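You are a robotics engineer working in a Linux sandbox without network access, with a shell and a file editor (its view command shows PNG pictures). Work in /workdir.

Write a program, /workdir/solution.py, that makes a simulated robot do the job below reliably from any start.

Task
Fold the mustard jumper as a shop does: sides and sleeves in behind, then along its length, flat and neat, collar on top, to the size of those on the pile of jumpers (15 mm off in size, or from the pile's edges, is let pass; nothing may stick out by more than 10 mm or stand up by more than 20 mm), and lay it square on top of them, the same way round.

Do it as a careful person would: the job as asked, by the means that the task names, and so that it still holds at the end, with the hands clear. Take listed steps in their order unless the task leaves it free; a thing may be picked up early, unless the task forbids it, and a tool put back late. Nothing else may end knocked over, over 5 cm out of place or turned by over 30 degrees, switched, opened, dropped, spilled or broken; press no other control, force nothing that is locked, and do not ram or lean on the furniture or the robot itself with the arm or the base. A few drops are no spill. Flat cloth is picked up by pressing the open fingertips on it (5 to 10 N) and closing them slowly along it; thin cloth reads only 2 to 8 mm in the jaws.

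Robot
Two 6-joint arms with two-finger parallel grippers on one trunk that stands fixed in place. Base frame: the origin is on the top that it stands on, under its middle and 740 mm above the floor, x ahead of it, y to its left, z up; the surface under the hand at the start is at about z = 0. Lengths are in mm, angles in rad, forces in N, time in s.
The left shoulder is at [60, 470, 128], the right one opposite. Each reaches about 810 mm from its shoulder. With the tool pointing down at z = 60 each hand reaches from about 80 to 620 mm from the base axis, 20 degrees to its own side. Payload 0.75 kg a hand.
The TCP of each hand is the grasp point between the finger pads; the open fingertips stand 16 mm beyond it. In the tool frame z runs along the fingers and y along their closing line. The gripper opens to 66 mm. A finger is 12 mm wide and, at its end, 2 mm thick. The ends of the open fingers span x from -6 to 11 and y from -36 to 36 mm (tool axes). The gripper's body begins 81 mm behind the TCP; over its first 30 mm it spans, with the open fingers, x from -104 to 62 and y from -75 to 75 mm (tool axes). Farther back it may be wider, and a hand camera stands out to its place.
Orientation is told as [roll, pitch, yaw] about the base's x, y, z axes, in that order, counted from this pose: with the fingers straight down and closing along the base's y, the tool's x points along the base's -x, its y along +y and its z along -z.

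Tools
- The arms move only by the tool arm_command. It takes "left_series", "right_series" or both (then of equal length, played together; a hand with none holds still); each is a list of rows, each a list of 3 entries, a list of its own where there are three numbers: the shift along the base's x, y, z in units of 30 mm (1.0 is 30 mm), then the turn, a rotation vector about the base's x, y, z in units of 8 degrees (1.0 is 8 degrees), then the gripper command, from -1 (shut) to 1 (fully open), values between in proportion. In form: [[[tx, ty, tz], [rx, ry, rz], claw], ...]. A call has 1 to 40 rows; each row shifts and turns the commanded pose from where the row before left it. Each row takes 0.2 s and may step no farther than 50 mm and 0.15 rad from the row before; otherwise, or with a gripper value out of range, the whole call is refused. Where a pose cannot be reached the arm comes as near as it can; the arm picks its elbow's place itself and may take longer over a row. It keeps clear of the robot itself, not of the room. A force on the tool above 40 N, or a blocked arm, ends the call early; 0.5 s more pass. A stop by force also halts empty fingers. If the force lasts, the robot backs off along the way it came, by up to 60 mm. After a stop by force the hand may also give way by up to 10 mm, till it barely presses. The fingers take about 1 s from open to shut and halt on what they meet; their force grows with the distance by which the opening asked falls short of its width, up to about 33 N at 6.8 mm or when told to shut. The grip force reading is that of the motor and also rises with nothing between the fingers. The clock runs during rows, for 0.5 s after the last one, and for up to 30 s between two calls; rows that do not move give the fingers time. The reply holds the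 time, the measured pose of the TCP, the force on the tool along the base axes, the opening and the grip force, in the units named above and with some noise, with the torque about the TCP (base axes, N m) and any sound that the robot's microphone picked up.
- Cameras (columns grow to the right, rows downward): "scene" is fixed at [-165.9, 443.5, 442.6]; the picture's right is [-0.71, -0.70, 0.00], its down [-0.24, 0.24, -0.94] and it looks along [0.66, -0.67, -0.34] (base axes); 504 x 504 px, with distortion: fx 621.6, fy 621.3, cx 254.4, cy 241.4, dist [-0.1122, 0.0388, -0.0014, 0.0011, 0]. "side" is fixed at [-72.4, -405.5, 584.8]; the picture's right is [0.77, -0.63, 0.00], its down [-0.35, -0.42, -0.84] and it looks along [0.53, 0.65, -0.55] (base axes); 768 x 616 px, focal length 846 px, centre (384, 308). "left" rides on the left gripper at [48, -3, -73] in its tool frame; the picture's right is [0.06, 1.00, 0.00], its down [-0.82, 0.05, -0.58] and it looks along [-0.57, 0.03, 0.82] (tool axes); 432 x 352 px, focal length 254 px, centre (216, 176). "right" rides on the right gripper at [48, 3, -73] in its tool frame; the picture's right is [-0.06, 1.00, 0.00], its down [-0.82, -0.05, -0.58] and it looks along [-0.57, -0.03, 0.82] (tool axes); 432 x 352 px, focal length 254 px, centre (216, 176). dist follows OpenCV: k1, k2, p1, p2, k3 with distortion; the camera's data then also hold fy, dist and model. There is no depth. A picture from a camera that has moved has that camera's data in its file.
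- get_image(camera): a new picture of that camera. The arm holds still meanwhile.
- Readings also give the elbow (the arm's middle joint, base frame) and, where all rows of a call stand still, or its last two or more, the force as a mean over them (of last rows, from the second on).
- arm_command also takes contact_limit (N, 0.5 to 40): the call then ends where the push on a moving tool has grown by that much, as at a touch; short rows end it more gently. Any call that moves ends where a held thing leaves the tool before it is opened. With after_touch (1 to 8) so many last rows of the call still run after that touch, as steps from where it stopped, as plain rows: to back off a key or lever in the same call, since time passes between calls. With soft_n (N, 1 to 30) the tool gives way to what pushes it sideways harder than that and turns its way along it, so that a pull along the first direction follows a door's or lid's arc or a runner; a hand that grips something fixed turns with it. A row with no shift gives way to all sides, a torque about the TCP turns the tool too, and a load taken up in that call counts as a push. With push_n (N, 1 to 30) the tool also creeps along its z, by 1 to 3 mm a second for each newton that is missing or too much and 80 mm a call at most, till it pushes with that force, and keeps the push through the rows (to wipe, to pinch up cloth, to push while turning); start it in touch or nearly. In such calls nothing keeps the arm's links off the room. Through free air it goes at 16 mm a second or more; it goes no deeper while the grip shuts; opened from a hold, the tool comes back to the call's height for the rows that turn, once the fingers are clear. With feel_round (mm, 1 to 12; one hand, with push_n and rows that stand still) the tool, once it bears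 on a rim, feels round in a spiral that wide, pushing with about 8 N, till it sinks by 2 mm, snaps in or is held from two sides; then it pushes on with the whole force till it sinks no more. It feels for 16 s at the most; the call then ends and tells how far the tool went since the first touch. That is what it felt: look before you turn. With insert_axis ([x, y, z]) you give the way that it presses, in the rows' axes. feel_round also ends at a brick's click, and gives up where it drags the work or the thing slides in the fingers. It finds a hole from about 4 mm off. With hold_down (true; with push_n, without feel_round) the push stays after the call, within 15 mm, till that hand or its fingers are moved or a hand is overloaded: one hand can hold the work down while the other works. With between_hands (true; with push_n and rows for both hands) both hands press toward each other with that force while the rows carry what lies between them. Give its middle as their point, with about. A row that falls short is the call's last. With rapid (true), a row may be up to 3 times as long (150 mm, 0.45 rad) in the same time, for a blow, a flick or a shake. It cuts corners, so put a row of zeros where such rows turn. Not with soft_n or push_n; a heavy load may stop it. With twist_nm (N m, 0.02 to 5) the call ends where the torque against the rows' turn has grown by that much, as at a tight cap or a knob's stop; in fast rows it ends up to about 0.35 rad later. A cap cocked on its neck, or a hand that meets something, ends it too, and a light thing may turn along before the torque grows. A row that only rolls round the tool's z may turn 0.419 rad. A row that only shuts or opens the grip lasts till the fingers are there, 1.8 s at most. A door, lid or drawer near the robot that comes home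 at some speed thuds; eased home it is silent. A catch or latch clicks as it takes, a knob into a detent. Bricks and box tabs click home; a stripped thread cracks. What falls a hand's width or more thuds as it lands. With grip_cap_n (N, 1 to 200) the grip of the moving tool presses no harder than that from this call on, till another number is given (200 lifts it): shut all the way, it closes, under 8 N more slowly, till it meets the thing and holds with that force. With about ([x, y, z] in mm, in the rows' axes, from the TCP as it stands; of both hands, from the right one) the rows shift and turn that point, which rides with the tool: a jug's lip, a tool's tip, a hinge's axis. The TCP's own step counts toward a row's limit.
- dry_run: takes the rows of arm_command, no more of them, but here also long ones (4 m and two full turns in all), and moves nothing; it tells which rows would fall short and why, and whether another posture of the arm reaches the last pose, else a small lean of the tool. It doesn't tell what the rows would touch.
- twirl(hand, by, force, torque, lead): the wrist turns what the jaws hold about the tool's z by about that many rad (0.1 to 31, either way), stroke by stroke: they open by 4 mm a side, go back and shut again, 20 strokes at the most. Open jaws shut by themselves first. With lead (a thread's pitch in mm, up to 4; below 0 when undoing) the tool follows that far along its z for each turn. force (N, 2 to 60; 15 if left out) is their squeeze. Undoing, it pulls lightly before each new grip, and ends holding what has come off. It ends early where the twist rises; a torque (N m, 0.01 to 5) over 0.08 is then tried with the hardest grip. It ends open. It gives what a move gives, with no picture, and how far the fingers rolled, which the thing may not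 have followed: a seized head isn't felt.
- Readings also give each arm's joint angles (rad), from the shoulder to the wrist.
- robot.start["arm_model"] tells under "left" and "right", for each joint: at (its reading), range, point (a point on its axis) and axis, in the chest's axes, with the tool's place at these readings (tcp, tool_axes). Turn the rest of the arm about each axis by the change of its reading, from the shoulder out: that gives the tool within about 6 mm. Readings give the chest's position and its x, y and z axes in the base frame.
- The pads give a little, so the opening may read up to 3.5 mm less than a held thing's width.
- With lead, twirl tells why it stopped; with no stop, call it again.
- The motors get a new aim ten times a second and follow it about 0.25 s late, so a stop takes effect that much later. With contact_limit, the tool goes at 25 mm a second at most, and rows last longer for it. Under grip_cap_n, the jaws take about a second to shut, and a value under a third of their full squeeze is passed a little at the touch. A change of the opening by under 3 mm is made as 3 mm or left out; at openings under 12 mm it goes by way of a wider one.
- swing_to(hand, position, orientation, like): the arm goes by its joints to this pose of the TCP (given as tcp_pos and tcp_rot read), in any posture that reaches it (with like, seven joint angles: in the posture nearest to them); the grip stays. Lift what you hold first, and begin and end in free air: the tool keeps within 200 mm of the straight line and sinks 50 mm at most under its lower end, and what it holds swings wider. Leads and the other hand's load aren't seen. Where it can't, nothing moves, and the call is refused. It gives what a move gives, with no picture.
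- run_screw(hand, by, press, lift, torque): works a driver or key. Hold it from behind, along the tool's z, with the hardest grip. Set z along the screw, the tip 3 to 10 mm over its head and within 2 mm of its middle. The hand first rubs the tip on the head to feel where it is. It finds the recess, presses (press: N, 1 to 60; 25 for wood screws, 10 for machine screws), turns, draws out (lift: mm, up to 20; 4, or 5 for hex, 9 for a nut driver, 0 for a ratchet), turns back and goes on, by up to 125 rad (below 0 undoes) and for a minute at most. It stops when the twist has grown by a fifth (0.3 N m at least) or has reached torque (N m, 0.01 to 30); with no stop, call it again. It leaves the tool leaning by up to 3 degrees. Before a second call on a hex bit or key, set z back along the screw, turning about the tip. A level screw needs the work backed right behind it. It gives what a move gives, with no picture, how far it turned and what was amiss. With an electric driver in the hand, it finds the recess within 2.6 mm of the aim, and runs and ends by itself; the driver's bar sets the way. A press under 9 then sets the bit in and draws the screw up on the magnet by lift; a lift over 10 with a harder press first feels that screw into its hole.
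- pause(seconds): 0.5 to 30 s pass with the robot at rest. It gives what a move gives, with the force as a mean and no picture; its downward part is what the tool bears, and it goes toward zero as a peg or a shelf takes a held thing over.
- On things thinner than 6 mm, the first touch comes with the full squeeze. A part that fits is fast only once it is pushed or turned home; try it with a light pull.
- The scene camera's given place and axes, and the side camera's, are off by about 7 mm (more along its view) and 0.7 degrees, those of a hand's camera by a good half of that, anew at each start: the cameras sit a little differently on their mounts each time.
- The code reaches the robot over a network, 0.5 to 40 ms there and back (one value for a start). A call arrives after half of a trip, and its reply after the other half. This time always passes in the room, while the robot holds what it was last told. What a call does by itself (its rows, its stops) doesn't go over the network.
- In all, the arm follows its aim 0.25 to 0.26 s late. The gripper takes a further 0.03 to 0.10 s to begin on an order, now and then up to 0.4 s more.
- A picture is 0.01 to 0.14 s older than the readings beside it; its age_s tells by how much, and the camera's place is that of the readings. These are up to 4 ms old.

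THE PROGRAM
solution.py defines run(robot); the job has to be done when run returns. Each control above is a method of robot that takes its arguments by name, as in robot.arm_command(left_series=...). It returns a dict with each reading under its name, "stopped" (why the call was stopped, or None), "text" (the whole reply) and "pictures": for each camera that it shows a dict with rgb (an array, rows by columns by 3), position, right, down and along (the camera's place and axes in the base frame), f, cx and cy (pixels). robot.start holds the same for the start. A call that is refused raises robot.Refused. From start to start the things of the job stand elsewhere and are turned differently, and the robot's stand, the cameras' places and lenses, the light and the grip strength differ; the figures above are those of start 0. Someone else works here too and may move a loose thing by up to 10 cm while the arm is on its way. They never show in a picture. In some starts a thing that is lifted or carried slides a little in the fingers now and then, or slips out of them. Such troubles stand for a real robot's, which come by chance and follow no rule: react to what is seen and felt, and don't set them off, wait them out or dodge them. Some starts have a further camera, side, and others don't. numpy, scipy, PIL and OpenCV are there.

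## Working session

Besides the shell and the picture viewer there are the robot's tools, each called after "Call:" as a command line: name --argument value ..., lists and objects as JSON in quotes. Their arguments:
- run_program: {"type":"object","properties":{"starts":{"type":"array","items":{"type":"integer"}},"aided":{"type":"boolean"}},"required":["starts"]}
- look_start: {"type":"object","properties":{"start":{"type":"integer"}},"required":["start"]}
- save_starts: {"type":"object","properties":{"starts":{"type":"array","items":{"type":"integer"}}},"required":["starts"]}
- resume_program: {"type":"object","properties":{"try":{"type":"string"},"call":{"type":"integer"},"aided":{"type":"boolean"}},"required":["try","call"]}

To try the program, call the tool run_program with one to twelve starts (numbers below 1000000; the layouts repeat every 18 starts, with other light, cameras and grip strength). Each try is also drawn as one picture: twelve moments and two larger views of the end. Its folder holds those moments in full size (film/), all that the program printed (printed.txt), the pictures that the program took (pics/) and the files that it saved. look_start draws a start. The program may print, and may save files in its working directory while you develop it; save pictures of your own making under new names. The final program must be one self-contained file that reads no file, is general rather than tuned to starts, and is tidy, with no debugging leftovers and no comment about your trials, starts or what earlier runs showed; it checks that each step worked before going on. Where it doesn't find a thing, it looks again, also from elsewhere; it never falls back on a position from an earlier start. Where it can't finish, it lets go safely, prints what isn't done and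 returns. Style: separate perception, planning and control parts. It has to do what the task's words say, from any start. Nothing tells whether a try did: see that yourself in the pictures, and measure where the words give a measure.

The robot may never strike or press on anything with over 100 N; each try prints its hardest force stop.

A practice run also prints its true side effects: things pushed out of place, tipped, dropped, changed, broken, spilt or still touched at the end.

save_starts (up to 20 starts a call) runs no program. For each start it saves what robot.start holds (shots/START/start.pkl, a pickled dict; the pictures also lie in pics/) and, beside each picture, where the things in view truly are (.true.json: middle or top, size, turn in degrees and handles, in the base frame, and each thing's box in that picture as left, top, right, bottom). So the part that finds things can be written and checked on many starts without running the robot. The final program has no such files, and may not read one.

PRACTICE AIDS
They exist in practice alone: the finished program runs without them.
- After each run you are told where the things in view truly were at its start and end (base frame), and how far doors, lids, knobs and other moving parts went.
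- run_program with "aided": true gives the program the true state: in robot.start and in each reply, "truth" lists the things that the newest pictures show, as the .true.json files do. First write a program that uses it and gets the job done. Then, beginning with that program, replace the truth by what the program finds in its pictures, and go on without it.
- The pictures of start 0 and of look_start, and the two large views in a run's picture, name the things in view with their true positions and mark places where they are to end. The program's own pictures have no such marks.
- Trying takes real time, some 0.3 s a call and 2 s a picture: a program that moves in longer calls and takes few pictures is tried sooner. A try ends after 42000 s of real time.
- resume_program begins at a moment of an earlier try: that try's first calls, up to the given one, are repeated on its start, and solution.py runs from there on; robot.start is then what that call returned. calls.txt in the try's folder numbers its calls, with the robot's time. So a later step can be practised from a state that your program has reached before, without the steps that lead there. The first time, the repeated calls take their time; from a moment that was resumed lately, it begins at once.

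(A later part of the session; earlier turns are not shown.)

View /tmp/c.png

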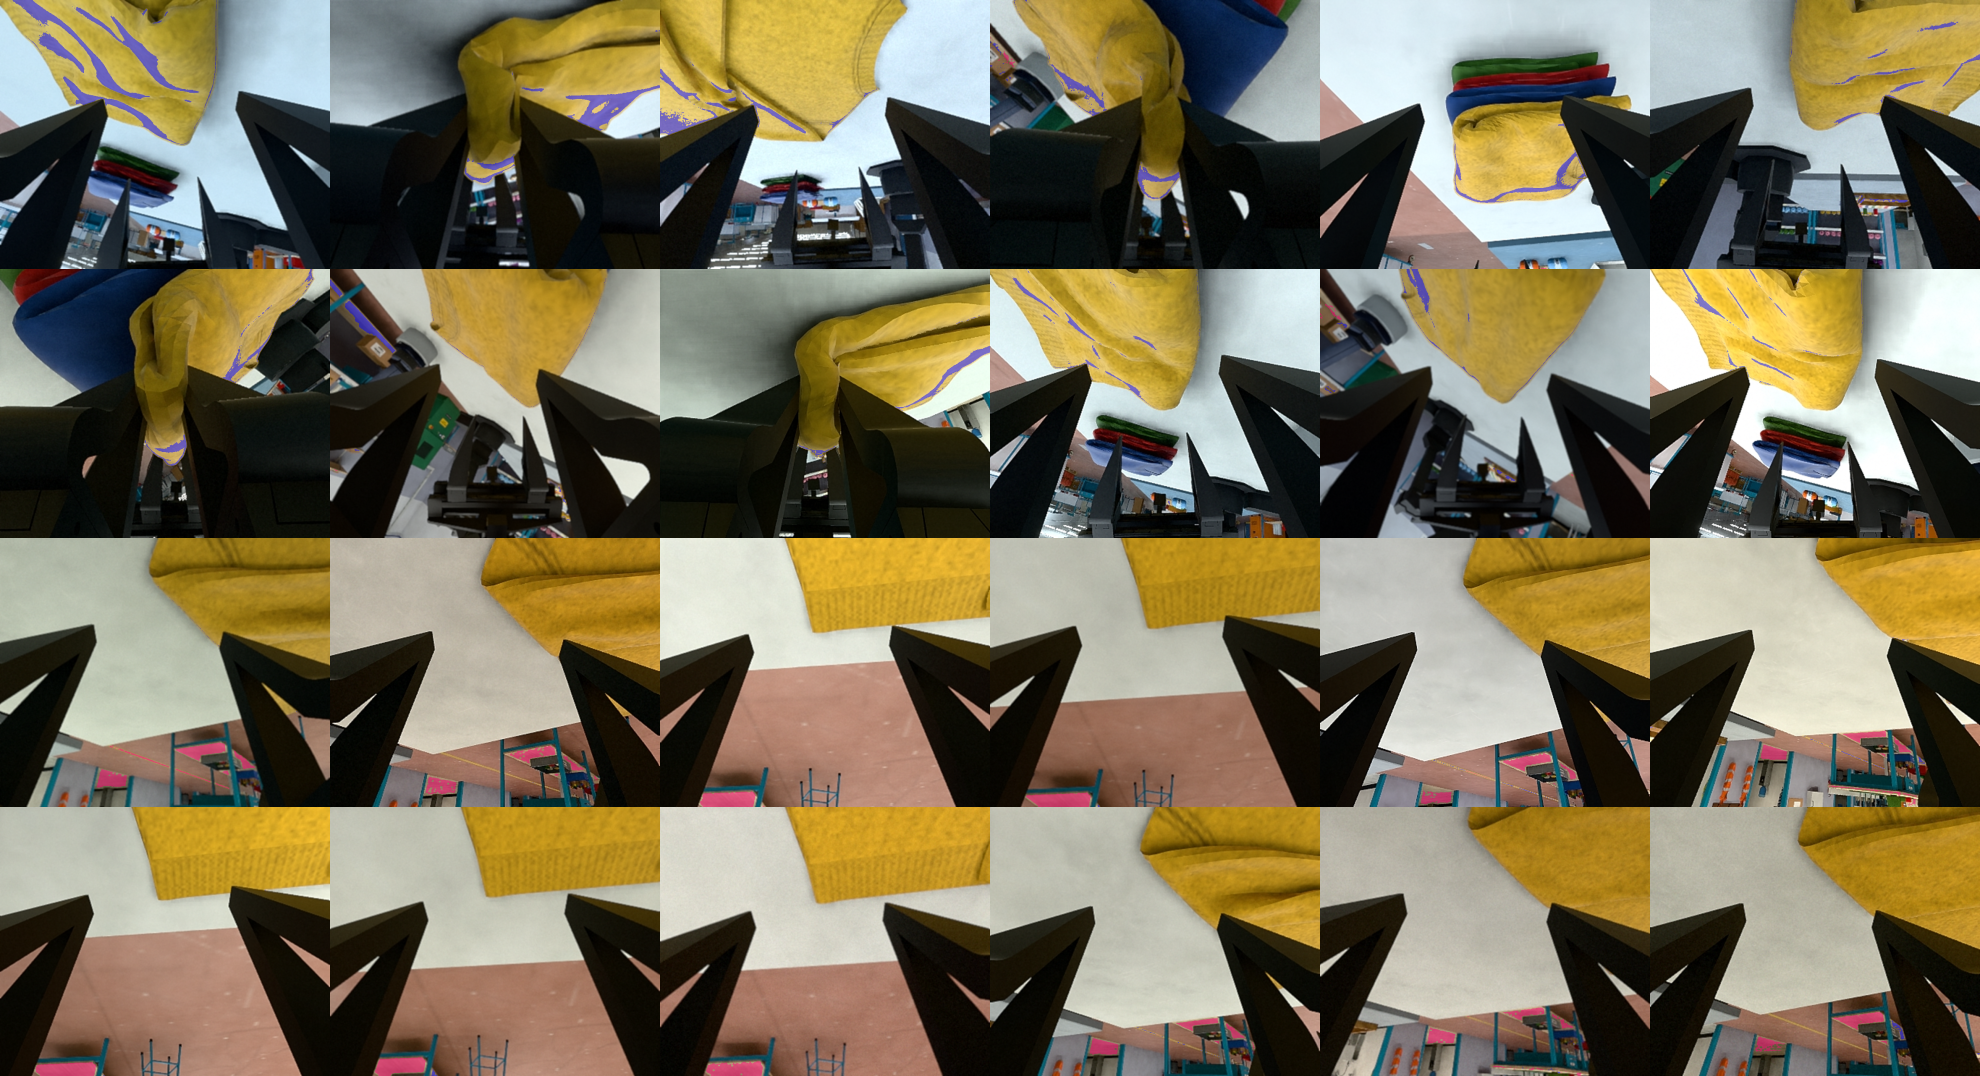

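```bash
cd /workdir/dev; ls; wc -l src/*.py; cat src/a_base.py src/b_perception.py
```

```text
__pycache__
armfit.py
bite.py
build.sh
caltest.py
caltest2.py
camerr.py
core.py
corners.py
creases.py
exp.py
flare.py
fold.py
fold_027.txt
fold_032.txt
fold_035.txt
fold_038b.txt
fold_047.txt
fold_053.txt
fold_054.txt
fold_055.txt
fold_056.txt
fold_058.txt
fold_safe.txt
graze.py
hem.py
kin.py
lay2.py
layers.py
layouts.pk
lean.py
lengths.py
lib0.py
look.py
masks.py
mock.py
moves.py
ortho.py
outline.py
over.py
pale.py
pattern.py
pattern2.py
piletest.py
pinch.py
pre.py
queue.txt
relay.py
release.py
score.py
score2.py
score_032.png
score_035.png
seq.py
sheet.py
shift.py
skew.py
slabs.py
slabview.py
slabview2.py
src
stages.py
strips.py
summ.py
tips.py
trans.py
tuck.py
turns.py
util.py
widths.py
widths2.py
widths3.py
wrap.py
wrap_solution.txt
  300 src/a_base.py
  296 src/b_perception.py
  279 src/c_planning.py
  280 src/d_control.py
  335 src/e_job.py
 1490 total
"""Fold the mustard jumper as a shop does and lay it square on the pile.

The jumper lies face down. Its sleeves and sides are folded in, then the hem goes over the
collar. The packet is turned round, hung from its fold by both hands and draped on the pile,
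which brings the collar on top. Only one arm reaches the pile's place, so the pile is slid
nearer for that and pushed back afterwards.

Lengths are in mm, forces in N, and angles in degrees except for joints and rotation vectors.
"""
import re
from contextlib import suppress
from dataclasses import dataclass, replace

import cv2
import numpy as np
from scipy.ndimage import map_coordinates
from scipy.optimize import least_squares
from scipy.spatial.transform import Rotation

HANDS = ("left", "right")
SIDE = {"left": 1, "right": -1}
HAND_ON = {1: "left", -1: "right"}


class Setback(Exception):
    """A move went wrong in a way that a new look and another try may mend."""


class Unfinished(Exception):
    """The job cannot be taken any further."""


# ---------------------------------------------------------------------------------------------
# Geometry
# ---------------------------------------------------------------------------------------------

def direction(heading):
    return np.array([np.cos(np.radians(heading)), np.sin(np.radians(heading))])


def bearing(vector):
    return np.degrees(np.arctan2(vector[1], vector[0]))


def wrapped(angle, period=360):
    return (angle + period / 2) % period - period / 2


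def unit(vector):
    return np.asarray(vector, float) / np.linalg.norm(vector)


def rotation(vector):
    angle = np.linalg.norm(vector)
    if angle < 1e-12:
        return np.eye(3)
    x, y, z = np.asarray(vector) / angle
    cross = np.array([[0, -z, y], [z, 0, -x], [-y, x, 0]])
    return np.eye(3) + np.sin(angle) * cross + (1 - np.cos(angle)) * cross @ cross


def turn_between(start, end):
    return Rotation.from_matrix(end @ start.T).as_rotvec()


def densified(corners, step):
    edges = zip(corners, np.roll(corners, -1, axis=0))
    return np.vstack([np.linspace(a, b, int(np.linalg.norm(b - a) / step) + 1, endpoint=False)
                      for a, b in edges])


@dataclass(frozen=True)
class Frame:
    """A place on the table; u runs along its heading and v to the left of that."""
    x: float
    y: float
    heading: float

    @property
    def origin(self):
        return np.array([self.x, self.y])

    @property
    def axes(self):
        return np.array([direction(self.heading), direction(self.heading + 90)])

    def world(self, uv):
        return self.origin + np.asarray(uv) @ self.axes

    def local(self, xy):
        return (np.asarray(xy) - self.origin) @ self.axes.T

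    def moved(self, u=0.0, v=0.0, turn=0.0):
        return Frame(*self.world([u, v]), self.heading + turn)

    def toward(self, goal, share):
        return Frame(*(self.origin + share * (goal.origin - self.origin)),
                     self.heading + share * (goal.heading - self.heading))

    def is_near(self, other, distance, angle):
        return (np.linalg.norm(other.origin - self.origin) <= distance
                and abs(other.heading - self.heading) <= angle)

    def pose(self, uv, z, turn=0.0, pitch=0.0, roll=0.0):
        return pose(self.world(uv), z, self.heading + turn, pitch, roll)


@dataclass(frozen=True)
class Box:
    """A rectangle round the origin of a frame, at the height of its outline."""
    frame: Frame
    length: float
    width: float
    height: float

    def distance(self, xy):
        beyond = np.abs(self.frame.local(xy)) - [self.length / 2, self.width / 2]
        return beyond.max(axis=-1)


class Shape:
    """A closed outline, with the signed distance to it (negative inside)."""
    MARGIN = 160

    def __init__(self, points):
        self.points = np.asarray(points, float)
        self.corner = np.floor(self.points.min(axis=0)) - self.MARGIN
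        size = (self.points.max(axis=0) + self.MARGIN - self.corner).astype(int)
        inside = np.zeros(size, np.uint8)
        polygon = np.round((self.points - self.corner)[:, ::-1] * 16).astype(np.int32)
        cv2.fillPoly(inside, [polygon], 1, shift=4)
        self.centroid = self.corner + np.argwhere(inside).mean(axis=0)
        field = (cv2.distanceTransform(1 - inside, cv2.DIST_L2, cv2.DIST_MASK_PRECISE)
                 - cv2.distanceTransform(inside, cv2.DIST_L2, cv2.DIST_MASK_PRECISE))
        self.field = cv2.GaussianBlur(field, (0, 0), 1.0).astype(float)

    def distance(self, xy):
        cells = np.moveaxis(np.asarray(xy) - self.corner, -1, 0)
        return map_coordinates(self.field, cells, order=1, mode="nearest")

    def across(self, frame, u):
        """The lowest and highest v of the outline at this u."""
        return self._span(frame.local(self.points), u)

    def along(self, frame, v):
        """The lowest and highest u of the outline at this v."""
        return self._span(frame.local(self.points)[:, ::-1], v)

    @staticmethod
    def _span(points, at):
        cut = points[np.abs(points[:, 0] - at) < 4, 1]
        if len(cut) == 0:
            raise Setback("the jumper's outline is not as expected")
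        return np.array([cut.min(), cut.max()])


# ---------------------------------------------------------------------------------------------
# Arm model
# ---------------------------------------------------------------------------------------------

FINGERS_DOWN = np.diag([-1.0, 1.0, -1.0])
FINGERTIPS = np.array([2.5, 0.0, 16.0])     # from the TCP, in tool axes
CAMERA_TO_TIPS = np.array([-45.5, 0.0, 89.0])
WRIST_TO_TIPS = 216
UPPER_ARM, FOREARM = 306, 300
EASY_REACH = 575                            # shoulder to wrist
FULL_OPENING = 66
MOVING_JOINTS = [0, 1, 3, 4, 5, 6]
SAGGING_JOINTS = [1, 2, 4]
JOINT_MARGINS = np.array([[0.03, 0.03, 0.35, 0.03, 0.03, 0.03], [-0.03] * 6])
# Likely size of an arm's errors: joint offsets, sag under load, the camera's shift and turn.
ERROR_SIZES = np.array([0.04] * 6 + [0.004] * 3 + [4.0] * 3 + [0.01] * 3)


def pose(xy, z, heading, pitch=0.0, roll=0.0):
    """A wish for the fingertips. The hand's camera looks toward the heading; pitch points
    the fingers that way and roll to the left of it."""
    return np.array([xy[0], xy[1], z, heading, pitch, roll], float)


def raised(wish, z):
    return np.r_[wish[:2], z, wish[3:]]


def tool_axes(heading, pitch, roll):
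    return Rotation.from_euler("ZXY", [heading, roll, -pitch], degrees=True).as_matrix() \
        @ FINGERS_DOWN


class Arm:
    """Kinematics of one arm, with the errors that lie between its readings and the truth."""

    def __init__(self, start, hand):
        model, chest = start["arm_model"][hand], np.array(start["chest position"])
        self.hand = hand
        self.rest = np.array(model["at"])[MOVING_JOINTS]
        self.limits = np.array(model["range"])[MOVING_JOINTS]
        self.pivots = np.array(model["point"])[MOVING_JOINTS] + chest
        self.hinges = np.array([unit(model["axis"][j]) for j in MOVING_JOINTS])
        self.rest_tcp = np.array(model["tcp"]) + chest
        self.rest_axes = Rotation.from_matrix(np.array(model["tool_axes"]).T).as_matrix()
        self.shoulder = self.pivots[1]
        self.errors = np.zeros(len(ERROR_SIZES))
        self.read(start)

    def read(self, reply):
        self.posture = {"position": reply[self.hand + "_tcp_pos"],
                        "orientation": reply[self.hand + "_tcp_rot"],
                        "like": reply[self.hand + "_joint angles"]}
        self.joints = np.array(self.posture["like"])[MOVING_JOINTS]
        self.read_tcp = np.array(self.posture["position"])
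        turn = Rotation.from_euler("xyz", self.posture["orientation"])
        self.read_axes = turn.as_matrix() @ FINGERS_DOWN
        self.gap = reply[self.hand + "_finger_gap"]
        self.support = reply[self.hand + "_force"][2]
        self.correct(self.errors)

    def correct(self, errors):
        self.errors = errors
        tcp, self.axes = self.truly(self.read_tcp, self.read_axes, self.joints, errors)
        self.tips = tcp + self.axes @ FINGERTIPS

    def chain(self, joints):
        """TCP, tool axes, and each joint's pivot and hinge."""
        turn, shift, pivots, hinges = np.eye(3), np.zeros(3), [], []
        for hinge, pivot, angle in zip(self.hinges, self.pivots, joints - self.rest):
            pivots.append(turn @ pivot + shift)
            hinges.append(turn @ hinge)
            step = rotation(hinge * angle)
            shift = turn @ (pivot - step @ pivot) + shift
            turn = turn @ step
        return turn @ self.rest_tcp + shift, turn @ self.rest_axes, np.array(pivots), \
            np.array(hinges)

    def offsets(self, joints, errors):
        """True joint angles less the read ones."""
        tcp, axes, pivots, hinges = self.chain(joints)
        masses = np.array([(pivots[1] + pivots[2]) / 2, (pivots[2] + pivots[4]) / 2,
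                           tcp + axes @ [10, 0, -110]])
        weights = np.array([8.0, 8.0, 9.0])
        offsets = errors[:6].copy()
        for first, joint in enumerate(SAGGING_JOINTS):
            lever = weights[first:] @ (masses[first:] - pivots[joint]) / 1000
            offsets[joint] += errors[6 + first] * (hinges[joint] @ [-lever[1], lever[0], 0])
        return offsets

    def truly(self, position, axes, joints, errors):
        """Where something on the hand truly is, given where it is read to be."""
        read_tcp, read_axes = self.chain(joints)[:2]
        true_tcp, true_axes = self.chain(joints + self.offsets(joints, errors))[:2]
        turn = true_axes @ read_axes.T
        return true_tcp + turn @ (position - read_tcp), turn @ axes

    def command_for(self, tips, axes, joints):
        """The TCP, axes and joints to ask for so that the fingertips truly get there, or as near
        as the joints' ranges let them."""
        tcp = tips - axes @ FINGERTIPS
        offsets = self.offsets(joints, self.errors)
        low, high = self.limits.T + offsets + JOINT_MARGINS
        joints = np.clip(joints + offsets, low, high)
        for _ in range(60):
            now, now_axes, pivots, hinges = self.chain(joints)
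            miss = np.r_[tcp - now, 200 * turn_between(now_axes, axes)]
            if np.linalg.norm(miss) < 0.2:
                break
            jacobian = np.vstack([np.cross(hinges, now - pivots).T, 200 * hinges.T])
            jacobian *= np.where(jacobian.T @ miss > 0, joints < high, joints > low)
            step = np.linalg.solve(jacobian.T @ jacobian + 100 * np.eye(6), jacobian.T @ miss)
            joints = np.clip(joints + step / max(1, np.abs(step).max() / 0.3), low, high)
        joints = joints - self.offsets(joints, self.errors)
        return *self.chain(joints)[:2], joints

    def stretch(self, wish):
        """Distance from the shoulder to the wrist."""
        wrist = wish[:3] - WRIST_TO_TIPS * tool_axes(*wish[3:])[:, 2]
        return np.linalg.norm(wrist - self.shoulder)

    def leaned(self, wish):
        """The tool axes nearest to the wish that are in reach and clear the table."""
        pitch, roll = np.meshgrid(wish[4] + np.arange(-45, 56), wish[5] + np.arange(-75, 76))
        a, b = np.radians(pitch), np.radians(roll)
        fingers = np.stack([np.sin(a), np.cos(a) * np.sin(b), -np.cos(a) * np.cos(b)], -1)
        fingers = fingers @ rotation([0, 0, np.radians(wish[3])]).T
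        wrist = wish[:3] - WRIST_TO_TIPS * fingers - self.shoulder
        stretch = np.linalg.norm(wrist, axis=-1)
        radius = np.linalg.norm(wrist[..., :2], axis=-1)
        elbow = (stretch ** 2 + FOREARM ** 2 - UPPER_ARM ** 2) / (2 * FOREARM * stretch)
        slope = np.arctan2(wrist[..., 2], radius) - np.arccos(np.clip(elbow, -1, 1))
        outward = (wrist[..., :2] * fingers[..., :2]).sum(-1) / radius
        bend = np.arccos(np.clip(np.cos(slope) * outward + np.sin(slope) * fingers[..., 2], -1, 1))
        body = (max(wish[2], 0) - 75 * np.abs(np.sin(b))
                + (97 * np.cos(a) + np.minimum(104 * np.sin(a), -62 * np.sin(a))) * np.cos(b))
        breaches = ((stretch - EASY_REACH) / 4, (bend - 2.05) / 0.02, (170 - radius) / 10,
                    (14 - body) / 3)
        cost = ((pitch - wish[4]) / 35) ** 2 + ((roll - wish[5]) / 15) ** 2 \
            + sum(np.maximum(0, breach) ** 2 for breach in breaches)
        best = np.unravel_index(cost.argmin(), cost.shape)
        return tool_axes(wish[3], pitch[best], roll[best])


# ---------------------------------------------------------------------------------------------
# Perception
# ---------------------------------------------------------------------------------------------

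# The cut of the jumper lying flat: u from the back of the neck to the hem, v to the left.
HALF_CUT = np.array([(1, 0), (-1, 22), (-12, 49), (2, 64), (36, 150), (50, 177), (70, 208),
                     (85, 231), (120, 267), (155, 302), (200, 343), (247, 384), (284, 353),
                     (266, 319), (158, 155), (168, 153), (243, 153), (330, 136), (367, 133)], float)
CUT = Shape(densified(np.vstack([HALF_CUT, (HALF_CUT * [1, -1])[:0:-1]]), 4))
ARMPIT = np.array([158.0, 157.0])
BODY_LENGTH = 367
FLAT_HEIGHT = 2
TIP_WEIGHT = 10                 # a corner counts as this many points of the outline
TIP_CORNERS = np.array([(7.2, -33.5), (-2.4, -33.5), (7.2, 33.5), (-2.4, 33.5)])    # tool axes


def disc(diameter):
    return cv2.getStructuringElement(cv2.MORPH_ELLIPSE, (diameter, diameter))


class View:
    """A hand camera's picture, sorted by colour, and the place that it was taken from."""
    ZOOM = 2

    def __init__(self, picture, arm):
        self.arm, self.joints = arm, arm.joints
        self.focal = self.ZOOM * np.array([picture["f"], picture.get("fy") or picture["f"]])
        self.centre = self.ZOOM * np.array([picture["cx"], picture["cy"]]) - 0.5
        self.read_position = np.array(picture["position"], float)
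        self.read_axes = np.array([picture[key] for key in ("right", "down", "along")]).T
        self.mount, self.tcp = arm.read_axes, arm.read_tcp
        self.correct(arm.errors)
        rgb = cv2.resize(picture["rgb"], None, fx=self.ZOOM, fy=self.ZOOM,
                         interpolation=cv2.INTER_CUBIC)
        if picture.get("dist") is not None:
            lens = np.vstack([np.c_[np.diag(self.focal), self.centre], [0, 0, 1]])
            rgb = cv2.undistort(rgb, lens, np.array(picture["dist"], float))
        hue, saturation, value = cv2.split(cv2.cvtColor(rgb, cv2.COLOR_RGB2HSV))
        yellowish = (hue > 12) & (hue < 34)
        self.hue, self.value = hue.astype(int), value
        self.mustard = yellowish & (saturation > 120) & (value > 60)
        self.coloured = ~yellowish & (saturation > 100) & (np.ptp(rgb, axis=2) > 25)
        self.table = (saturation < 60) & (value > 100)
        dark = ((value < 80) & ~self.coloured).astype(np.uint8)
        self.hidden = cv2.dilate(cv2.morphologyEx(dark, cv2.MORPH_OPEN, disc(11)), disc(15)) > 0
        self.hidden[:5] = self.hidden[-5:] = self.hidden[:, :5] = self.hidden[:, -5:] = True

    def correct(self, errors):
        position = self.read_position + self.mount @ errors[9:12]
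        axes = rotation(self.mount @ errors[12:]) @ self.read_axes
        self.position, self.axes = self.arm.truly(position, axes, self.joints, errors)
        self.in_tool = (position - self.tcp) @ self.mount, self.mount.T @ axes

    def of_hue(self, hue):
        return self.coloured & (np.abs(wrapped(self.hue - hue, 180)) < 14)

    def rays(self, pixels):
        return np.c_[(pixels - self.centre) / self.focal, np.ones(len(pixels))]

    def cast(self, pixels, z):
        """Where the rays through these pixels come down to this height."""
        rays = self.rays(pixels) @ self.axes.T
        drop = np.maximum(-rays[:, 2:], 0.05)
        return self.position[:2] + rays[:, :2] * (self.position[2] - z) / drop

    def at_fingertips(self, pixels):
        """Where the rays through these pixels pass the fingertips, in tool axes."""
        position, axes = self.in_tool
        rays = self.rays(pixels) @ axes.T
        return position[:2] + rays[:, :2] * (FINGERTIPS[2] - position[2]) / rays[:, 2:]

    def from_above(self, layer, grid, z):
        """A layer of the picture at the grid's places; zero where it is not in view."""
        ahead = (np.dstack([grid, np.full(grid.shape[:2], z)]) - self.position) @ self.axes
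        pixels = self.centre + self.focal * ahead[..., :2] / np.maximum(ahead[..., 2:], 1e-3)
        pixels = np.clip(pixels, -10, 1e4).astype(np.float32)
        return cv2.remap(layer.astype(np.uint8), pixels[..., 0], pixels[..., 1], cv2.INTER_NEAREST)

    def edge(self, mask):
        """The pixels at which the mask's large patches are seen to end."""
        contours = cv2.findContours(mask.astype(np.uint8), cv2.RETR_EXTERNAL,
                                    cv2.CHAIN_APPROX_NONE)[0]
        pixels = np.vstack([c[:, 0] for c in contours if cv2.contourArea(c) > 3000]
                           + [np.zeros((0, 2), int)])
        return pixels[~self.hidden[pixels[:, 1], pixels[:, 0]]][::5].astype(float)


def table_grid(centre, reach, step=1.0):
    steps = np.arange(-reach, reach, step)
    return centre + np.stack(np.meshgrid(steps, steps, indexing="ij"), -1)


def outline(mask):
    """The rows and columns round the mask's largest patch, unless that is small."""
    mask = cv2.morphologyEx(mask.astype(np.uint8), cv2.MORPH_CLOSE, disc(7))
    contours = cv2.findContours(cv2.morphologyEx(mask, cv2.MORPH_OPEN, disc(5)),
                                cv2.RETR_EXTERNAL, cv2.CHAIN_APPROX_NONE)[0]
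    largest = max(contours, key=cv2.contourArea, default=None)
    if largest is None or cv2.contourArea(largest) < 8000:
        return None
    return tuple(largest[:, 0, ::-1].T)


def mustard_shape(views, centre, z, carve=True):
    """The jumper's outline from above, and the share of it that is seen to end there."""
    grid = table_grid(centre, 520)
    cloth = np.any([v.from_above(v.mustard & ~v.hidden, grid, z) for v in views], axis=0)
    clear = np.any([v.from_above(~v.mustard & ~v.hidden, grid, z) for v in views], axis=0)
    cells = outline(cloth & ~clear if carve else cloth)
    if cells is None:
        return None, 0.0
    return Shape(grid[cells]), cv2.dilate(clear.astype(np.uint8), disc(7))[cells].mean()


def refined(shape, views, z):
    """The outline, redrawn where these close views look right down on it."""
    grid = table_grid(shape.centroid, np.abs(shape.points - shape.centroid).max() + 30)
    cloth = shape.distance(grid) < 0
    for view in views:
        steep = np.linalg.norm(grid - view.position[:2], axis=-1) < 0.6 * view.position[2]
        seen = steep & (view.from_above(~view.hidden, grid, z) > 0)
        cloth[seen] = view.from_above(view.mustard, grid, z)[seen]
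    cells = outline(cloth)
    return Shape(grid[cells]) if cells else shape


def landmarks(open_sides):
    """The points of the cut that stay on the outline while these sides are not folded."""
    u, v = CUT.points.T
    ends = (u < 20) | (u > 360)
    body = ends | ((u > 250) & (np.abs(v) < 160))
    return CUT.points[(np.isin(np.sign(v), open_sides) & body) | (ends & (np.abs(v) < 62))]


def overhang(shape, frame, side):
    """How far the outline reaches out from the centre line."""
    return (side * frame.local(shape.points)[:, 1]).max()


def align(shape, marks, guess):
    """The frame near the guess that puts the marks on the outline, and their usual miss."""
    shifts = table_grid(np.zeros(2), 128, 8).reshape(-1, 1, 2)
    choices = []
    for turn in range(-30, 31, 5):
        frame = guess.moved(turn=turn)
        frame = Frame(*(frame.origin + guess.world(marks.mean(0)) - frame.world(marks.mean(0))),
                      frame.heading)
        misses = np.abs(shape.distance(frame.world(marks[::2]) + shifts))
        cost = np.minimum(misses, 25).mean(axis=1)
        choices.append((cost.min(), *(frame.origin + shifts[cost.argmin(), 0]), frame.heading))
    fit = least_squares(lambda x: shape.distance(Frame(*x).world(marks)), min(choices)[1:],
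                        loss="cauchy", f_scale=3, x_scale=[1, 1, 0.3])
    return Frame(*fit.x), np.median(np.abs(fit.fun))


def tip_corners(views):
    """The pixels of the open fingertips' corners: all that stays dark in one camera's views."""
    value = np.max([view.value for view in views], axis=0)
    pixels = np.argwhere(cv2.morphologyEx(np.uint8(value < 115), cv2.MORPH_OPEN, disc(3)))[:, ::-1]
    places = views[0].at_fingertips(pixels)
    corners = []
    for corner, upward in zip(TIP_CORNERS, (1.3, -0.12, 1.3, -0.12)):
        near = np.abs(places - corner).max(axis=1) < 16
        if not near.any():
            raise Setback("a fingertip is not in its camera's view")
        reach = pixels[near] @ unit([-np.sign(corner[1]), -upward])
        corners.append(pixels[near][reach > reach.max() - 0.7].mean(axis=0))
    return np.array(corners)


def calibrate(arms, views, frame):
    """Both arms' errors and the flat jumper's frame, from its outline and the fingertips."""
    edges = [(view, view.edge(view.mustard)) for view in views]
    edges = [(view, pixels[np.abs(CUT.distance(frame.local(view.cast(pixels, FLAT_HEIGHT)))) < 90])
             for view, pixels in edges]
    edges = [(view, pixels) for view, pixels in edges if len(pixels) > 30]

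    def errors_in(x):
        return dict(zip(HANDS, x[3:].reshape(2, -1) * ERROR_SIZES))

    def misses(x):
        errors, place, result = errors_in(x), Frame(*x[:3]), []
        for view, pixels in edges:
            view.correct(errors[view.arm.hand])
            points = view.cast(pixels, FLAT_HEIGHT)
            ranges = np.hypot(np.linalg.norm(points - view.position[:2], axis=1), view.position[2])
            result.append(CUT.distance(place.local(points)) * 250 / ranges)
        return result

    def all_misses(x):
        cloth = misses(x)
        tips = [2 * (view.at_fingertips(pixels) - TIP_CORNERS).ravel() for view, pixels in fingers]
        return np.concatenate(cloth + tips * TIP_WEIGHT + [x[3:]])

    own = [[view for view, _ in edges if view.arm is arm] for arm in arms.values()]
    if min(map(len, own)) < 4:
        raise Setback("the jumper is in too few pictures")
    fingers = [(of_hand[0], tip_corners(of_hand)) for of_hand in own]
    x = np.r_[frame.x, frame.y, frame.heading, np.zeros(2 * len(ERROR_SIZES))]
    for loss, scale in (("soft_l1", 8), ("soft_l1", 1.5), ("cauchy", 1.5)):
        x = least_squares(all_misses, x, loss=loss, f_scale=scale, max_nfev=12).x
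    if sum(np.median(np.abs(miss)) > 3 for miss in misses(x)) > 1:
        raise Setback("the pictures of the jumper do not agree")
    return errors_in(x), Frame(*x[:3])


def fit_box(points_at, guess, free_height=False):
    """The rectangle through an outline; points_at gives the outline for a supposed height."""
    def box_of(x):
        return Box(Frame(*x[:3]), x[3], x[4], x[5] if free_height else guess.height)

    points = points_at(guess.height)
    if len(points) < 60:
        return None
    centre, _, angle = cv2.minAreaRect(points.astype(np.float32))
    frame = Frame(*centre, guess.frame.heading + wrapped(angle - guess.frame.heading, 90))
    x = start = np.r_[frame.x, frame.y, frame.heading, np.ptp(frame.local(points), axis=0) - 10,
                      [guess.height] * free_height]

    def misses(x):
        box = box_of(x)
        return np.r_[box.distance(points_at(box.height)), 0.2 * (x - start)]

    for scale in (6, 2):
        x = least_squares(misses, x, loss="soft_l1", f_scale=scale).x
    return box_of(x)


def pile_patch(view, mask, z):
    """The middle and the hue of the mask's patch of a pile's size that lies on the table."""
    step = 2.0
    grid = table_grid(view.position[:2], 450, step)
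    mask = cv2.morphologyEx(view.from_above(mask & ~view.hidden, grid, z), cv2.MORPH_OPEN, disc(7))
    table = view.from_above(view.table & ~view.hidden, grid, z) > 0
    count, labels = cv2.connectedComponents(mask)
    choices = []
    for label in range(1, count):
        patch = (labels == label).astype(np.uint8)
        ring = cv2.dilate(patch, disc(21)) > cv2.dilate(patch, disc(9))
        if 110 ** 2 < patch.sum() * step ** 2 < 290 ** 2 and table[ring].mean() > 0.55:
            hue = np.bincount(view.from_above(view.hue, grid, z)[patch > 0]).argmax()
            choices.append((table[ring].mean(), *grid[patch > 0].mean(axis=0), hue))
    if not choices:
        return None, None
    _, x, y, hue = max(choices)
    return np.array([x, y]), hue


def top_box(views, mask_of, guess):
    """The rectangle of the masked top of the pile; several views also give its height."""
    edges = []
    for view in views:
        mask = cv2.morphologyEx(mask_of(view).astype(np.uint8), cv2.MORPH_OPEN, disc(5))
        pixels = view.edge(mask)
        near = np.linalg.norm(view.cast(pixels, guess.height) - guess.frame.origin, axis=1) < 170
        edges.append((view, pixels[near]))
    return fit_box(lambda z: np.vstack([view.cast(pixels, z) for view, pixels in edges]), guess,
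                   free_height=len(views) > 1)


def far_end(view, mask, box):
    """The u at which a camera that hovers over the box's far edge sees that edge."""
    u, v = box.frame.local(view.cast(view.edge(mask), box.height)).T
    near = (np.abs(u - box.length / 2) < 25) & (np.abs(v) < box.width / 2 - 25)
    if near.sum() < 10:
        raise Setback("the pile's far edge is not where it was seen")
    return np.median(u[near])


def bulges(view, box, half_width):
    """The (u, v) of the jumper's outline where it stands out beyond this half width."""
    points = box.frame.local(view.cast(view.edge(view.mustard), box.height))
    return points[(np.abs(points[:, 1]) > half_width) & (np.abs(points).max(axis=1) < 140)]


def collar_turn(view, box):
    """The turn that puts the collar at the near end of the box, found by its ribs and seams."""
    detail = cv2.absdiff(cv2.GaussianBlur(view.value, (0, 0), 2),
                         cv2.GaussianBlur(view.value, (0, 0), 6))
    detail[cv2.dilate(view.hidden.astype(np.uint8), disc(25)) > 0] = 0
    patch = table_grid(np.array([-box.length / 2 + 45, 0]), 28)
    marks = {turn: view.from_above(detail, box.frame.moved(turn=turn).world(patch),
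                                   box.height + 10).mean() for turn in (0, 90, 180, -90)}
    return max(marks, key=lambda turn: marks[turn] * (1.5 if turn == 0 else 1))


def mismatch(view, mask, shape, z, around):
    """The share of the mask near this place that clearly contradicts the shape."""
    grid = table_grid(around, 110, 2)
    steep = np.linalg.norm(grid - view.position[:2], axis=-1) < 1.3 * view.position[2]
    distance = shape.distance(grid)
    telling = steep & (np.abs(distance) > 14) & (view.from_above(~view.hidden, grid, z) > 0)
    wrong = (view.from_above(mask, grid, z) > 0) != (distance < 0)
    return wrong[telling].mean() if telling.any() else 0.0
```

```bash
cd /workdir/dev; cat src/c_planning.py
```

```text
# ---------------------------------------------------------------------------------------------
# Planning
# ---------------------------------------------------------------------------------------------

WORK_X = 140                    # where the neck lies best for both hands
PARKING = Frame(290, -155, -3)  # where the packet waits for the pile
# Between these places of the pile both hands reach over it without leaning further.
LOADING = Frame(305, 155, -12), Frame(345, 160, -24)
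SPLAY = 30                      # two hands that work side by side lean apart by this
SLEEVE_CREASE = -11             # its heading in the jumper's frame
FOLDED_SLEEVE_REACH = 220
WAIST = 336
# The cloth that a crease and its pinch use up.
SLEEVE_SLACK, SHOULDER_SLACK, LENGTH_SLACK = 30, 16, 17
HEM_TAPER = 6                   # the waist goes farther in, to stay hidden under the chest
NARROWING = 2                   # the packet loses this much width as it is handled
LONGEST_STROKE = 94             # two pressing hands can turn it this far at a time
# The packet is pinched this far from its fold and its middle. The bite is deep, with the outer
# finger rolled down to the table, so that it holds the inner layers too while the packet hangs.
FOLD_GRIP = (19, 54)
ROLL_LEAN = 0.38                # rolled hands lean left, lest the right wrist stand straight
# Once the packet is laid down, its fold lies this far beyond each hand's pinch.
FOLD_OVERHANG = {"left": 49, "right": 45}
PUSH_BEND = 0.18                # a pushed pile follows curves up to this, in degrees a mm
CALIBRATION_POSES = ((-90, 150, 260, 0, -15, -15), (-60, 130, 250, 50, -20, -20),
                     (-130, 120, 170, 10, 20, -20), (-70, 230, 230, -60, 0, 0),
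                     (70, 150, 200, -120, -10, 15), (20, 260, 150, -90, 15, 0))
# The fold's way up from the table, as (u, v, z, roll), and down onto the pile, as (u, z, roll).
LIFT = ((0, 0, 8, 16), (3, 0, 40, 11), (18, 0, 90, 5), (42, 0, 140, 0), (56, 0, 180, 0),
        (62, 15, 212, 0), (50, 65, 250, 0))
DRAPE = ((-148, 126, 0), (-98, 124, 6), (-55, 104, 14), (-30, 82, 20), (-11, 58, 26), (0, 34, 30))


@dataclass
class Carry:
    """Each hand pinches at the first pose of its way and lets go at the last."""
    ways: dict
    opening: float
    withdraw: tuple = (0, 0, 18)
    release: float = 22


def mirrored(wish, side):
    return np.asarray(wish, float) * [1, side, 1, side, 1, side]


def calibration_poses(centre):
    return [{hand: mirrored(wish, SIDE[hand]) + [centre[0], centre[1] / 2, 0, 0, 0, 0]
             for hand in HANDS} for wish in CALIBRATION_POSES]


def survey_pose(arm, frame, half_width, stagger):
    """Above the hand's own edge of the jumper, or as near to that as the arm reaches. The hands
    are staggered, so that each sees past its fingers to one end."""
    side = SIDE[arm.hand]
    ahead = stagger * side * (1 if frame.y > 0 else -1)
    wish = frame.pose((ahead, side * half_width), 330, -side * 90, -2)
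    while arm.stretch(wish) > EASY_REACH - 5 and wish[2] > 200:
        wish += [0, 8 * np.sign(arm.shoulder[1] - wish[1]), -6, 0, 0, 0]
    return wish


def uncrossed(wishes):
    """The same poses, with each hand drawn out to its own side of the other."""
    if len(wishes) < 2:
        return wishes
    gap = wishes["left"][1] - wishes["right"][1]
    outward = max(0, 110 - gap / 2) if gap < 90 else 0
    return {hand: wish + [0, SIDE[hand] * outward, 0, 0, 0, 0] for hand, wish in wishes.items()}


def aside_pose(hand, middle_y):
    return pose((290, middle_y + SIDE[hand] * 360), 260, -SIDE[hand] * 90)


def overhead_poses(arm, frame, z, offsets, half_size=135):
    """Poses with the camera at these offsets over the frame and all round it in view."""
    def poses(heading):
        for offset in offsets:
            pitch = -np.degrees(np.arctan2(half_size + offset, z - 90))
            camera = np.r_[frame.origin + offset * direction(heading), z]
            tips = camera + tool_axes(heading, pitch, 0) @ CAMERA_TO_TIPS
            yield pose(tips, tips[2], heading, pitch)

    def awkwardness(heading):
        twist = abs(heading - bearing(frame.origin - arm.shoulder[:2]))
        lean = max(np.linalg.norm(turn_between(arm.leaned(wish), tool_axes(*wish[3:])))
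                   for wish in poses(heading))
        return np.degrees(lean) + 0.01 * abs(heading) + max(0, twist - 140)

    return list(poses(min((frame.heading + turn for turn in (-180, -90, 0, 90)), key=awkwardness)))


def arch(start, end, height, power, count):
    """A way over a crease, flatter than a half circle so that the cloth stays slack. The hand
    rolls only on the way down."""
    angles = np.linspace(0, np.pi, count + 1)
    radii = (np.abs(np.cos(angles)) ** power + np.sin(angles) ** power) ** (-1 / power)
    way = np.linspace(start, end, count + 1)
    way[:, :2] = (start[:2] + end[:2]) / 2 - np.outer(radii * np.cos(angles), (end - start)[:2] / 2)
    way[:, 2] += height * radii * np.sin(angles)
    way[:, 5] = np.interp(angles / np.pi, [0.4, 0.9], [start[5], end[5]])
    return way


def sleeve_fold(shape, frame, side):
    """The cuff goes across the back, over a crease through the armpit."""
    points = frame.local(shape.points) * [1, side]
    root = ARMPIT + [-48, 18]
    lengths = np.linalg.norm(points - root, axis=1) * (points[:, 1] > FOLDED_SLEEVE_REACH - 20)
    cuff = points[lengths > lengths.max() - 8].mean(axis=0)
    pick = cuff - 7 * unit(cuff - root)
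    normal = direction(SLEEVE_CREASE + 90)
    span = 2 * (pick - ARMPIT) @ normal - SLEEVE_SLACK
    place = pick - span * normal
    way = arch(frame.pose(pick * [1, side], 4, -side * 40),
               frame.pose(place * [1, side], 14, side * (40 + 2 * SLEEVE_CREASE), 0, side * 35),
               0.24 * span, 1.7, 14)
    beyond_cuff = direction(frame.heading + side * (2 * SLEEVE_CREASE - 50))
    return Carry({HAND_ON[side]: way}, 30, (*20 * beyond_cuff, 12))


def side_fold(shape, frame, side, width, last):
    """The far hand takes the shoulder, the near one the waist. The first crease lies half the
    width from the middle, and the last one the whole width from the first."""
    points = frame.local(shape.points) * [1, side]
    shoulder = points[np.argmax(points @ direction(135)), 0] + 14
    ways = {}
    for hand, u, slack, z, turn, roll in ((HAND_ON[-side], shoulder, SHOULDER_SLACK, 24, 38, 30),
                                          (HAND_ON[side], WAIST, -HEM_TAPER, 16, 0, 8)):
        far_edge, edge = np.sort(side * shape.across(frame, u))
        crease = width + far_edge if last else width / 2 + np.clip((far_edge + edge) / 4, -6, 6)
        v = edge - 8
        span = max(2 * (v - crease) - slack, 50)
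        ways[hand] = arch(frame.pose((u, side * v), 4, side * turn),
                          frame.pose((u, side * (v - span)), z, -side * turn, 0, side * roll),
                          0.4 * span, 1.6, 10)
    return Carry(ways, 26, (*-8 * side * frame.axes[1], 18))


def length_fold(shape, frame, length):
    """Both corners of the hem go up to the collar."""
    place = shape.along(frame, 0)[0] + 2 * length + LENGTH_SLACK - BODY_LENGTH
    edges = shape.across(frame, 340)
    ways = {}
    for hand, side in SIDE.items():
        v = side * ((side * edges).max() - 16)
        hem = shape.along(frame, v)[1] - 9
        ways[hand] = arch(frame.pose((hem, v), 4, -side * 90, SPLAY),
                          frame.pose((place, v), 30, -side * 90, SPLAY, side * 15),
                          0.38 * (hem - place), 1.5, 16)
    return Carry(ways, 32, (*-14 * frame.axes[0], 10))


def gliding(start, goal, grips, z):
    """Ways for hands that stay at their (u, v) while the frame goes from start to goal."""
    count = int(max(np.linalg.norm(goal.origin - start.origin) / 15,
                    abs(goal.heading - start.heading) / 5)) + 2
    frames = [start.toward(goal, share) for share in np.linspace(0, 1, count)]
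    return {hand: np.array([frame.pose(uv, z, turn, pitch) for frame in frames])
            for hand, (uv, turn, pitch) in grips.items()}


def side_by_side(u, v, half_gap):
    return {hand: ((u, v + side * half_gap), -side * 90, SPLAY) for hand, side in SIDE.items()}


def pull(shape, frame, goal):
    """Two pressing hands draw the jumper toward the goal by its leading edge."""
    along, across = frame.local(goal.origin)
    if abs(along) > max(0.8 * abs(across), 20):
        u = 65 if along < 0 else 310
        grips = side_by_side(u, shape.across(frame, u).mean(), 65)
        goal = frame.moved(along, np.clip(across, -0.7 * abs(along), 0.7 * abs(along)),
                           goal.heading - frame.heading)
    else:
        side = 1 if across > 0 else -1
        v = side * (min((side * shape.across(frame, u)).max() for u in (90, 280)) - 40)
        far = 1 if frame.toward(goal, 0.5).world((280, v))[1] > 0 else -1
        grips = {HAND_ON[far]: ((280, v), -far * 90, 20), HAND_ON[-far]: ((90, v), far * 90, 20)}
    return gliding(frame, goal, grips, 8), goal


def turning_stroke(packet, goal):
    """The next stroke by which two pressing hands take the packet toward the goal."""
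    share = LONGEST_STROKE / max(abs(goal.heading - packet.heading), LONGEST_STROKE)
    end = packet.toward(goal, share)
    end = replace(end, x=max(end.x, goal.x))
    turn = end.heading - packet.heading
    return gliding(replace(packet, heading=-turn / 2), replace(end, heading=turn / 2),
                   side_by_side(0, 0, 58), 22), end


def push_course(start, goal):
    """A pushed pile goes square to the pushed face, so it has to be steered to its goal.
    Gives the way that face looks, the curve's bends at both ends, and how badly they serve."""
    chord = goal.origin - start.origin
    length, turn = np.linalg.norm(chord), goal.heading - start.heading
    face = 90 * round(wrapped(bearing(chord) - start.heading - turn / 2) / 90)
    slant = wrapped(bearing(chord) - start.heading - face)
    first, last = np.meshgrid(*[np.linspace(-PUSH_BEND, PUSH_BEND, 41) * length] * 2)
    cost = (length * np.radians((2 * first + last) / 6 - slant)) ** 2 \
        + ((first + last) / 2 - turn) ** 2 + 1000 * (first ** 2 + last ** 2) / length ** 2
    return face, first.flat[cost.argmin()], last.flat[cost.argmin()], cost.min()


def loading_place(home):
    """The pile's frame for loading, turned so that one push takes it home again."""
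    places = [Frame.toward(*LOADING, share) for share in np.linspace(0, 1, 7)]
    return min(places, key=lambda place: push_course(place, home)[-1])


def pile_push(start, goal, half_size):
    """The left hand's way behind one face of the pile, and where that takes the pile."""
    face, first, last, _ = push_course(start, goal)
    chord = goal.origin - start.origin
    shares = np.linspace(0, 1, int(np.linalg.norm(chord) / 15) + 2)
    headings = start.heading + first * shares + (last - first) * shares ** 2 / 2
    steps = direction(face + (headings[1:] + headings[:-1]) / 2).T
    course = np.vstack([np.zeros(2), np.cumsum(steps, axis=0)])
    course *= chord @ course[-1] / (course[-1] @ course[-1])
    frames = [Frame(*(start.origin + xy), heading) for xy, heading in zip(course, headings)]
    behind = -direction(face) * half_size
    lean = (face, 32) if face in (0, -90) else (face - 180 * np.sign(face), -32)
    way = [frame.pose(behind, 6, *lean) for frame in frames]
    clear = [frame.pose(behind - 42 * direction(face), 6, *lean) for frame in (start, frames[-1])]
    return np.array([clear[0], *way, clear[1]]), frames[-1]


def over_far_edge(pile, z):
    return {hand: pile.frame.pose((pile.length / 2, side * 55), z, -side * 90, SPLAY)
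            for hand, side in SIDE.items()}


def transfer(shape, packet, pile, pile_top, far_edges):
    """The packet hangs from its fold and is trailed over the pile, collar first."""
    frame = packet.frame
    middle = shape.across(frame, -packet.length / 2 + 25).mean()
    inset, half_gap = FOLD_GRIP
    hanging = pile_top + packet.length + 15
    ways = {}
    for hand, side in SIDE.items():
        grip = middle + side * half_gap
        fold = shape.along(frame, grip)[0] + inset
        way = [frame.pose((fold + u, grip + v), z, -side * 90, SPLAY + side * roll * ROLL_LEAN,
                          side * roll) for u, v, z, roll in LIFT]
        release = far_edges[hand] - FOLD_OVERHANG[hand]
        course = [(-115, -150, hanging, 0), (-135, -55, hanging - 10, 0),
                  (-135, 0, pile_top + 133, 0)]
        course += [(release + u, 0, pile_top + z, trail) for u, z, trail in DRAPE]
        beside = side * (half_gap - 1)
        way += [pile.pose((u, v + beside), z, -side * 90, SPLAY, -side * trail)
                for u, v, z, trail in course]
        ways[hand] = np.array(way)
    return Carry(ways, 60, (*28 * pile.axes[0], 20), 35)


def pats(frame, z):
    """Places for both hands to press the packet flat: at its fold, then in its middle."""
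    return [{hand: frame.pose((u, side * 55), z, -side * 90, SPLAY) for hand, side in SIDE.items()}
            for u in (45, -10)]


def nudges(frame, bulges, half_width, depth, z):
    """Two rounds of ways on which both hands close in on the sides and rise as they draw back.
    Where a side bulges they go this deep, at last with a fingertip on its farthest point."""
    rounds = [{}, {}]
    for hand, side in SIDE.items():
        own = bulges[side * bulges[:, 1] > 0]
        points, end = (own, half_width - depth) if len(own) else (bulges, half_width + 6)
        peak = np.clip(points[np.abs(points[:, 1]).argmax(), 0], -66, 66)
        for ways, inward in zip(rounds, (FULL_OPENING, FULL_OPENING / 2)):
            u = peak - np.copysign(inward, peak)
            ways[hand] = [frame.pose((u, side * v), z + lift, -side * 90, 10) for v, lift in (
                (half_width + 42, 0), (half_width + 22, 0), (end, 0), (end + 8, 22),
                (half_width + 42, 22))]
    return rounds
```

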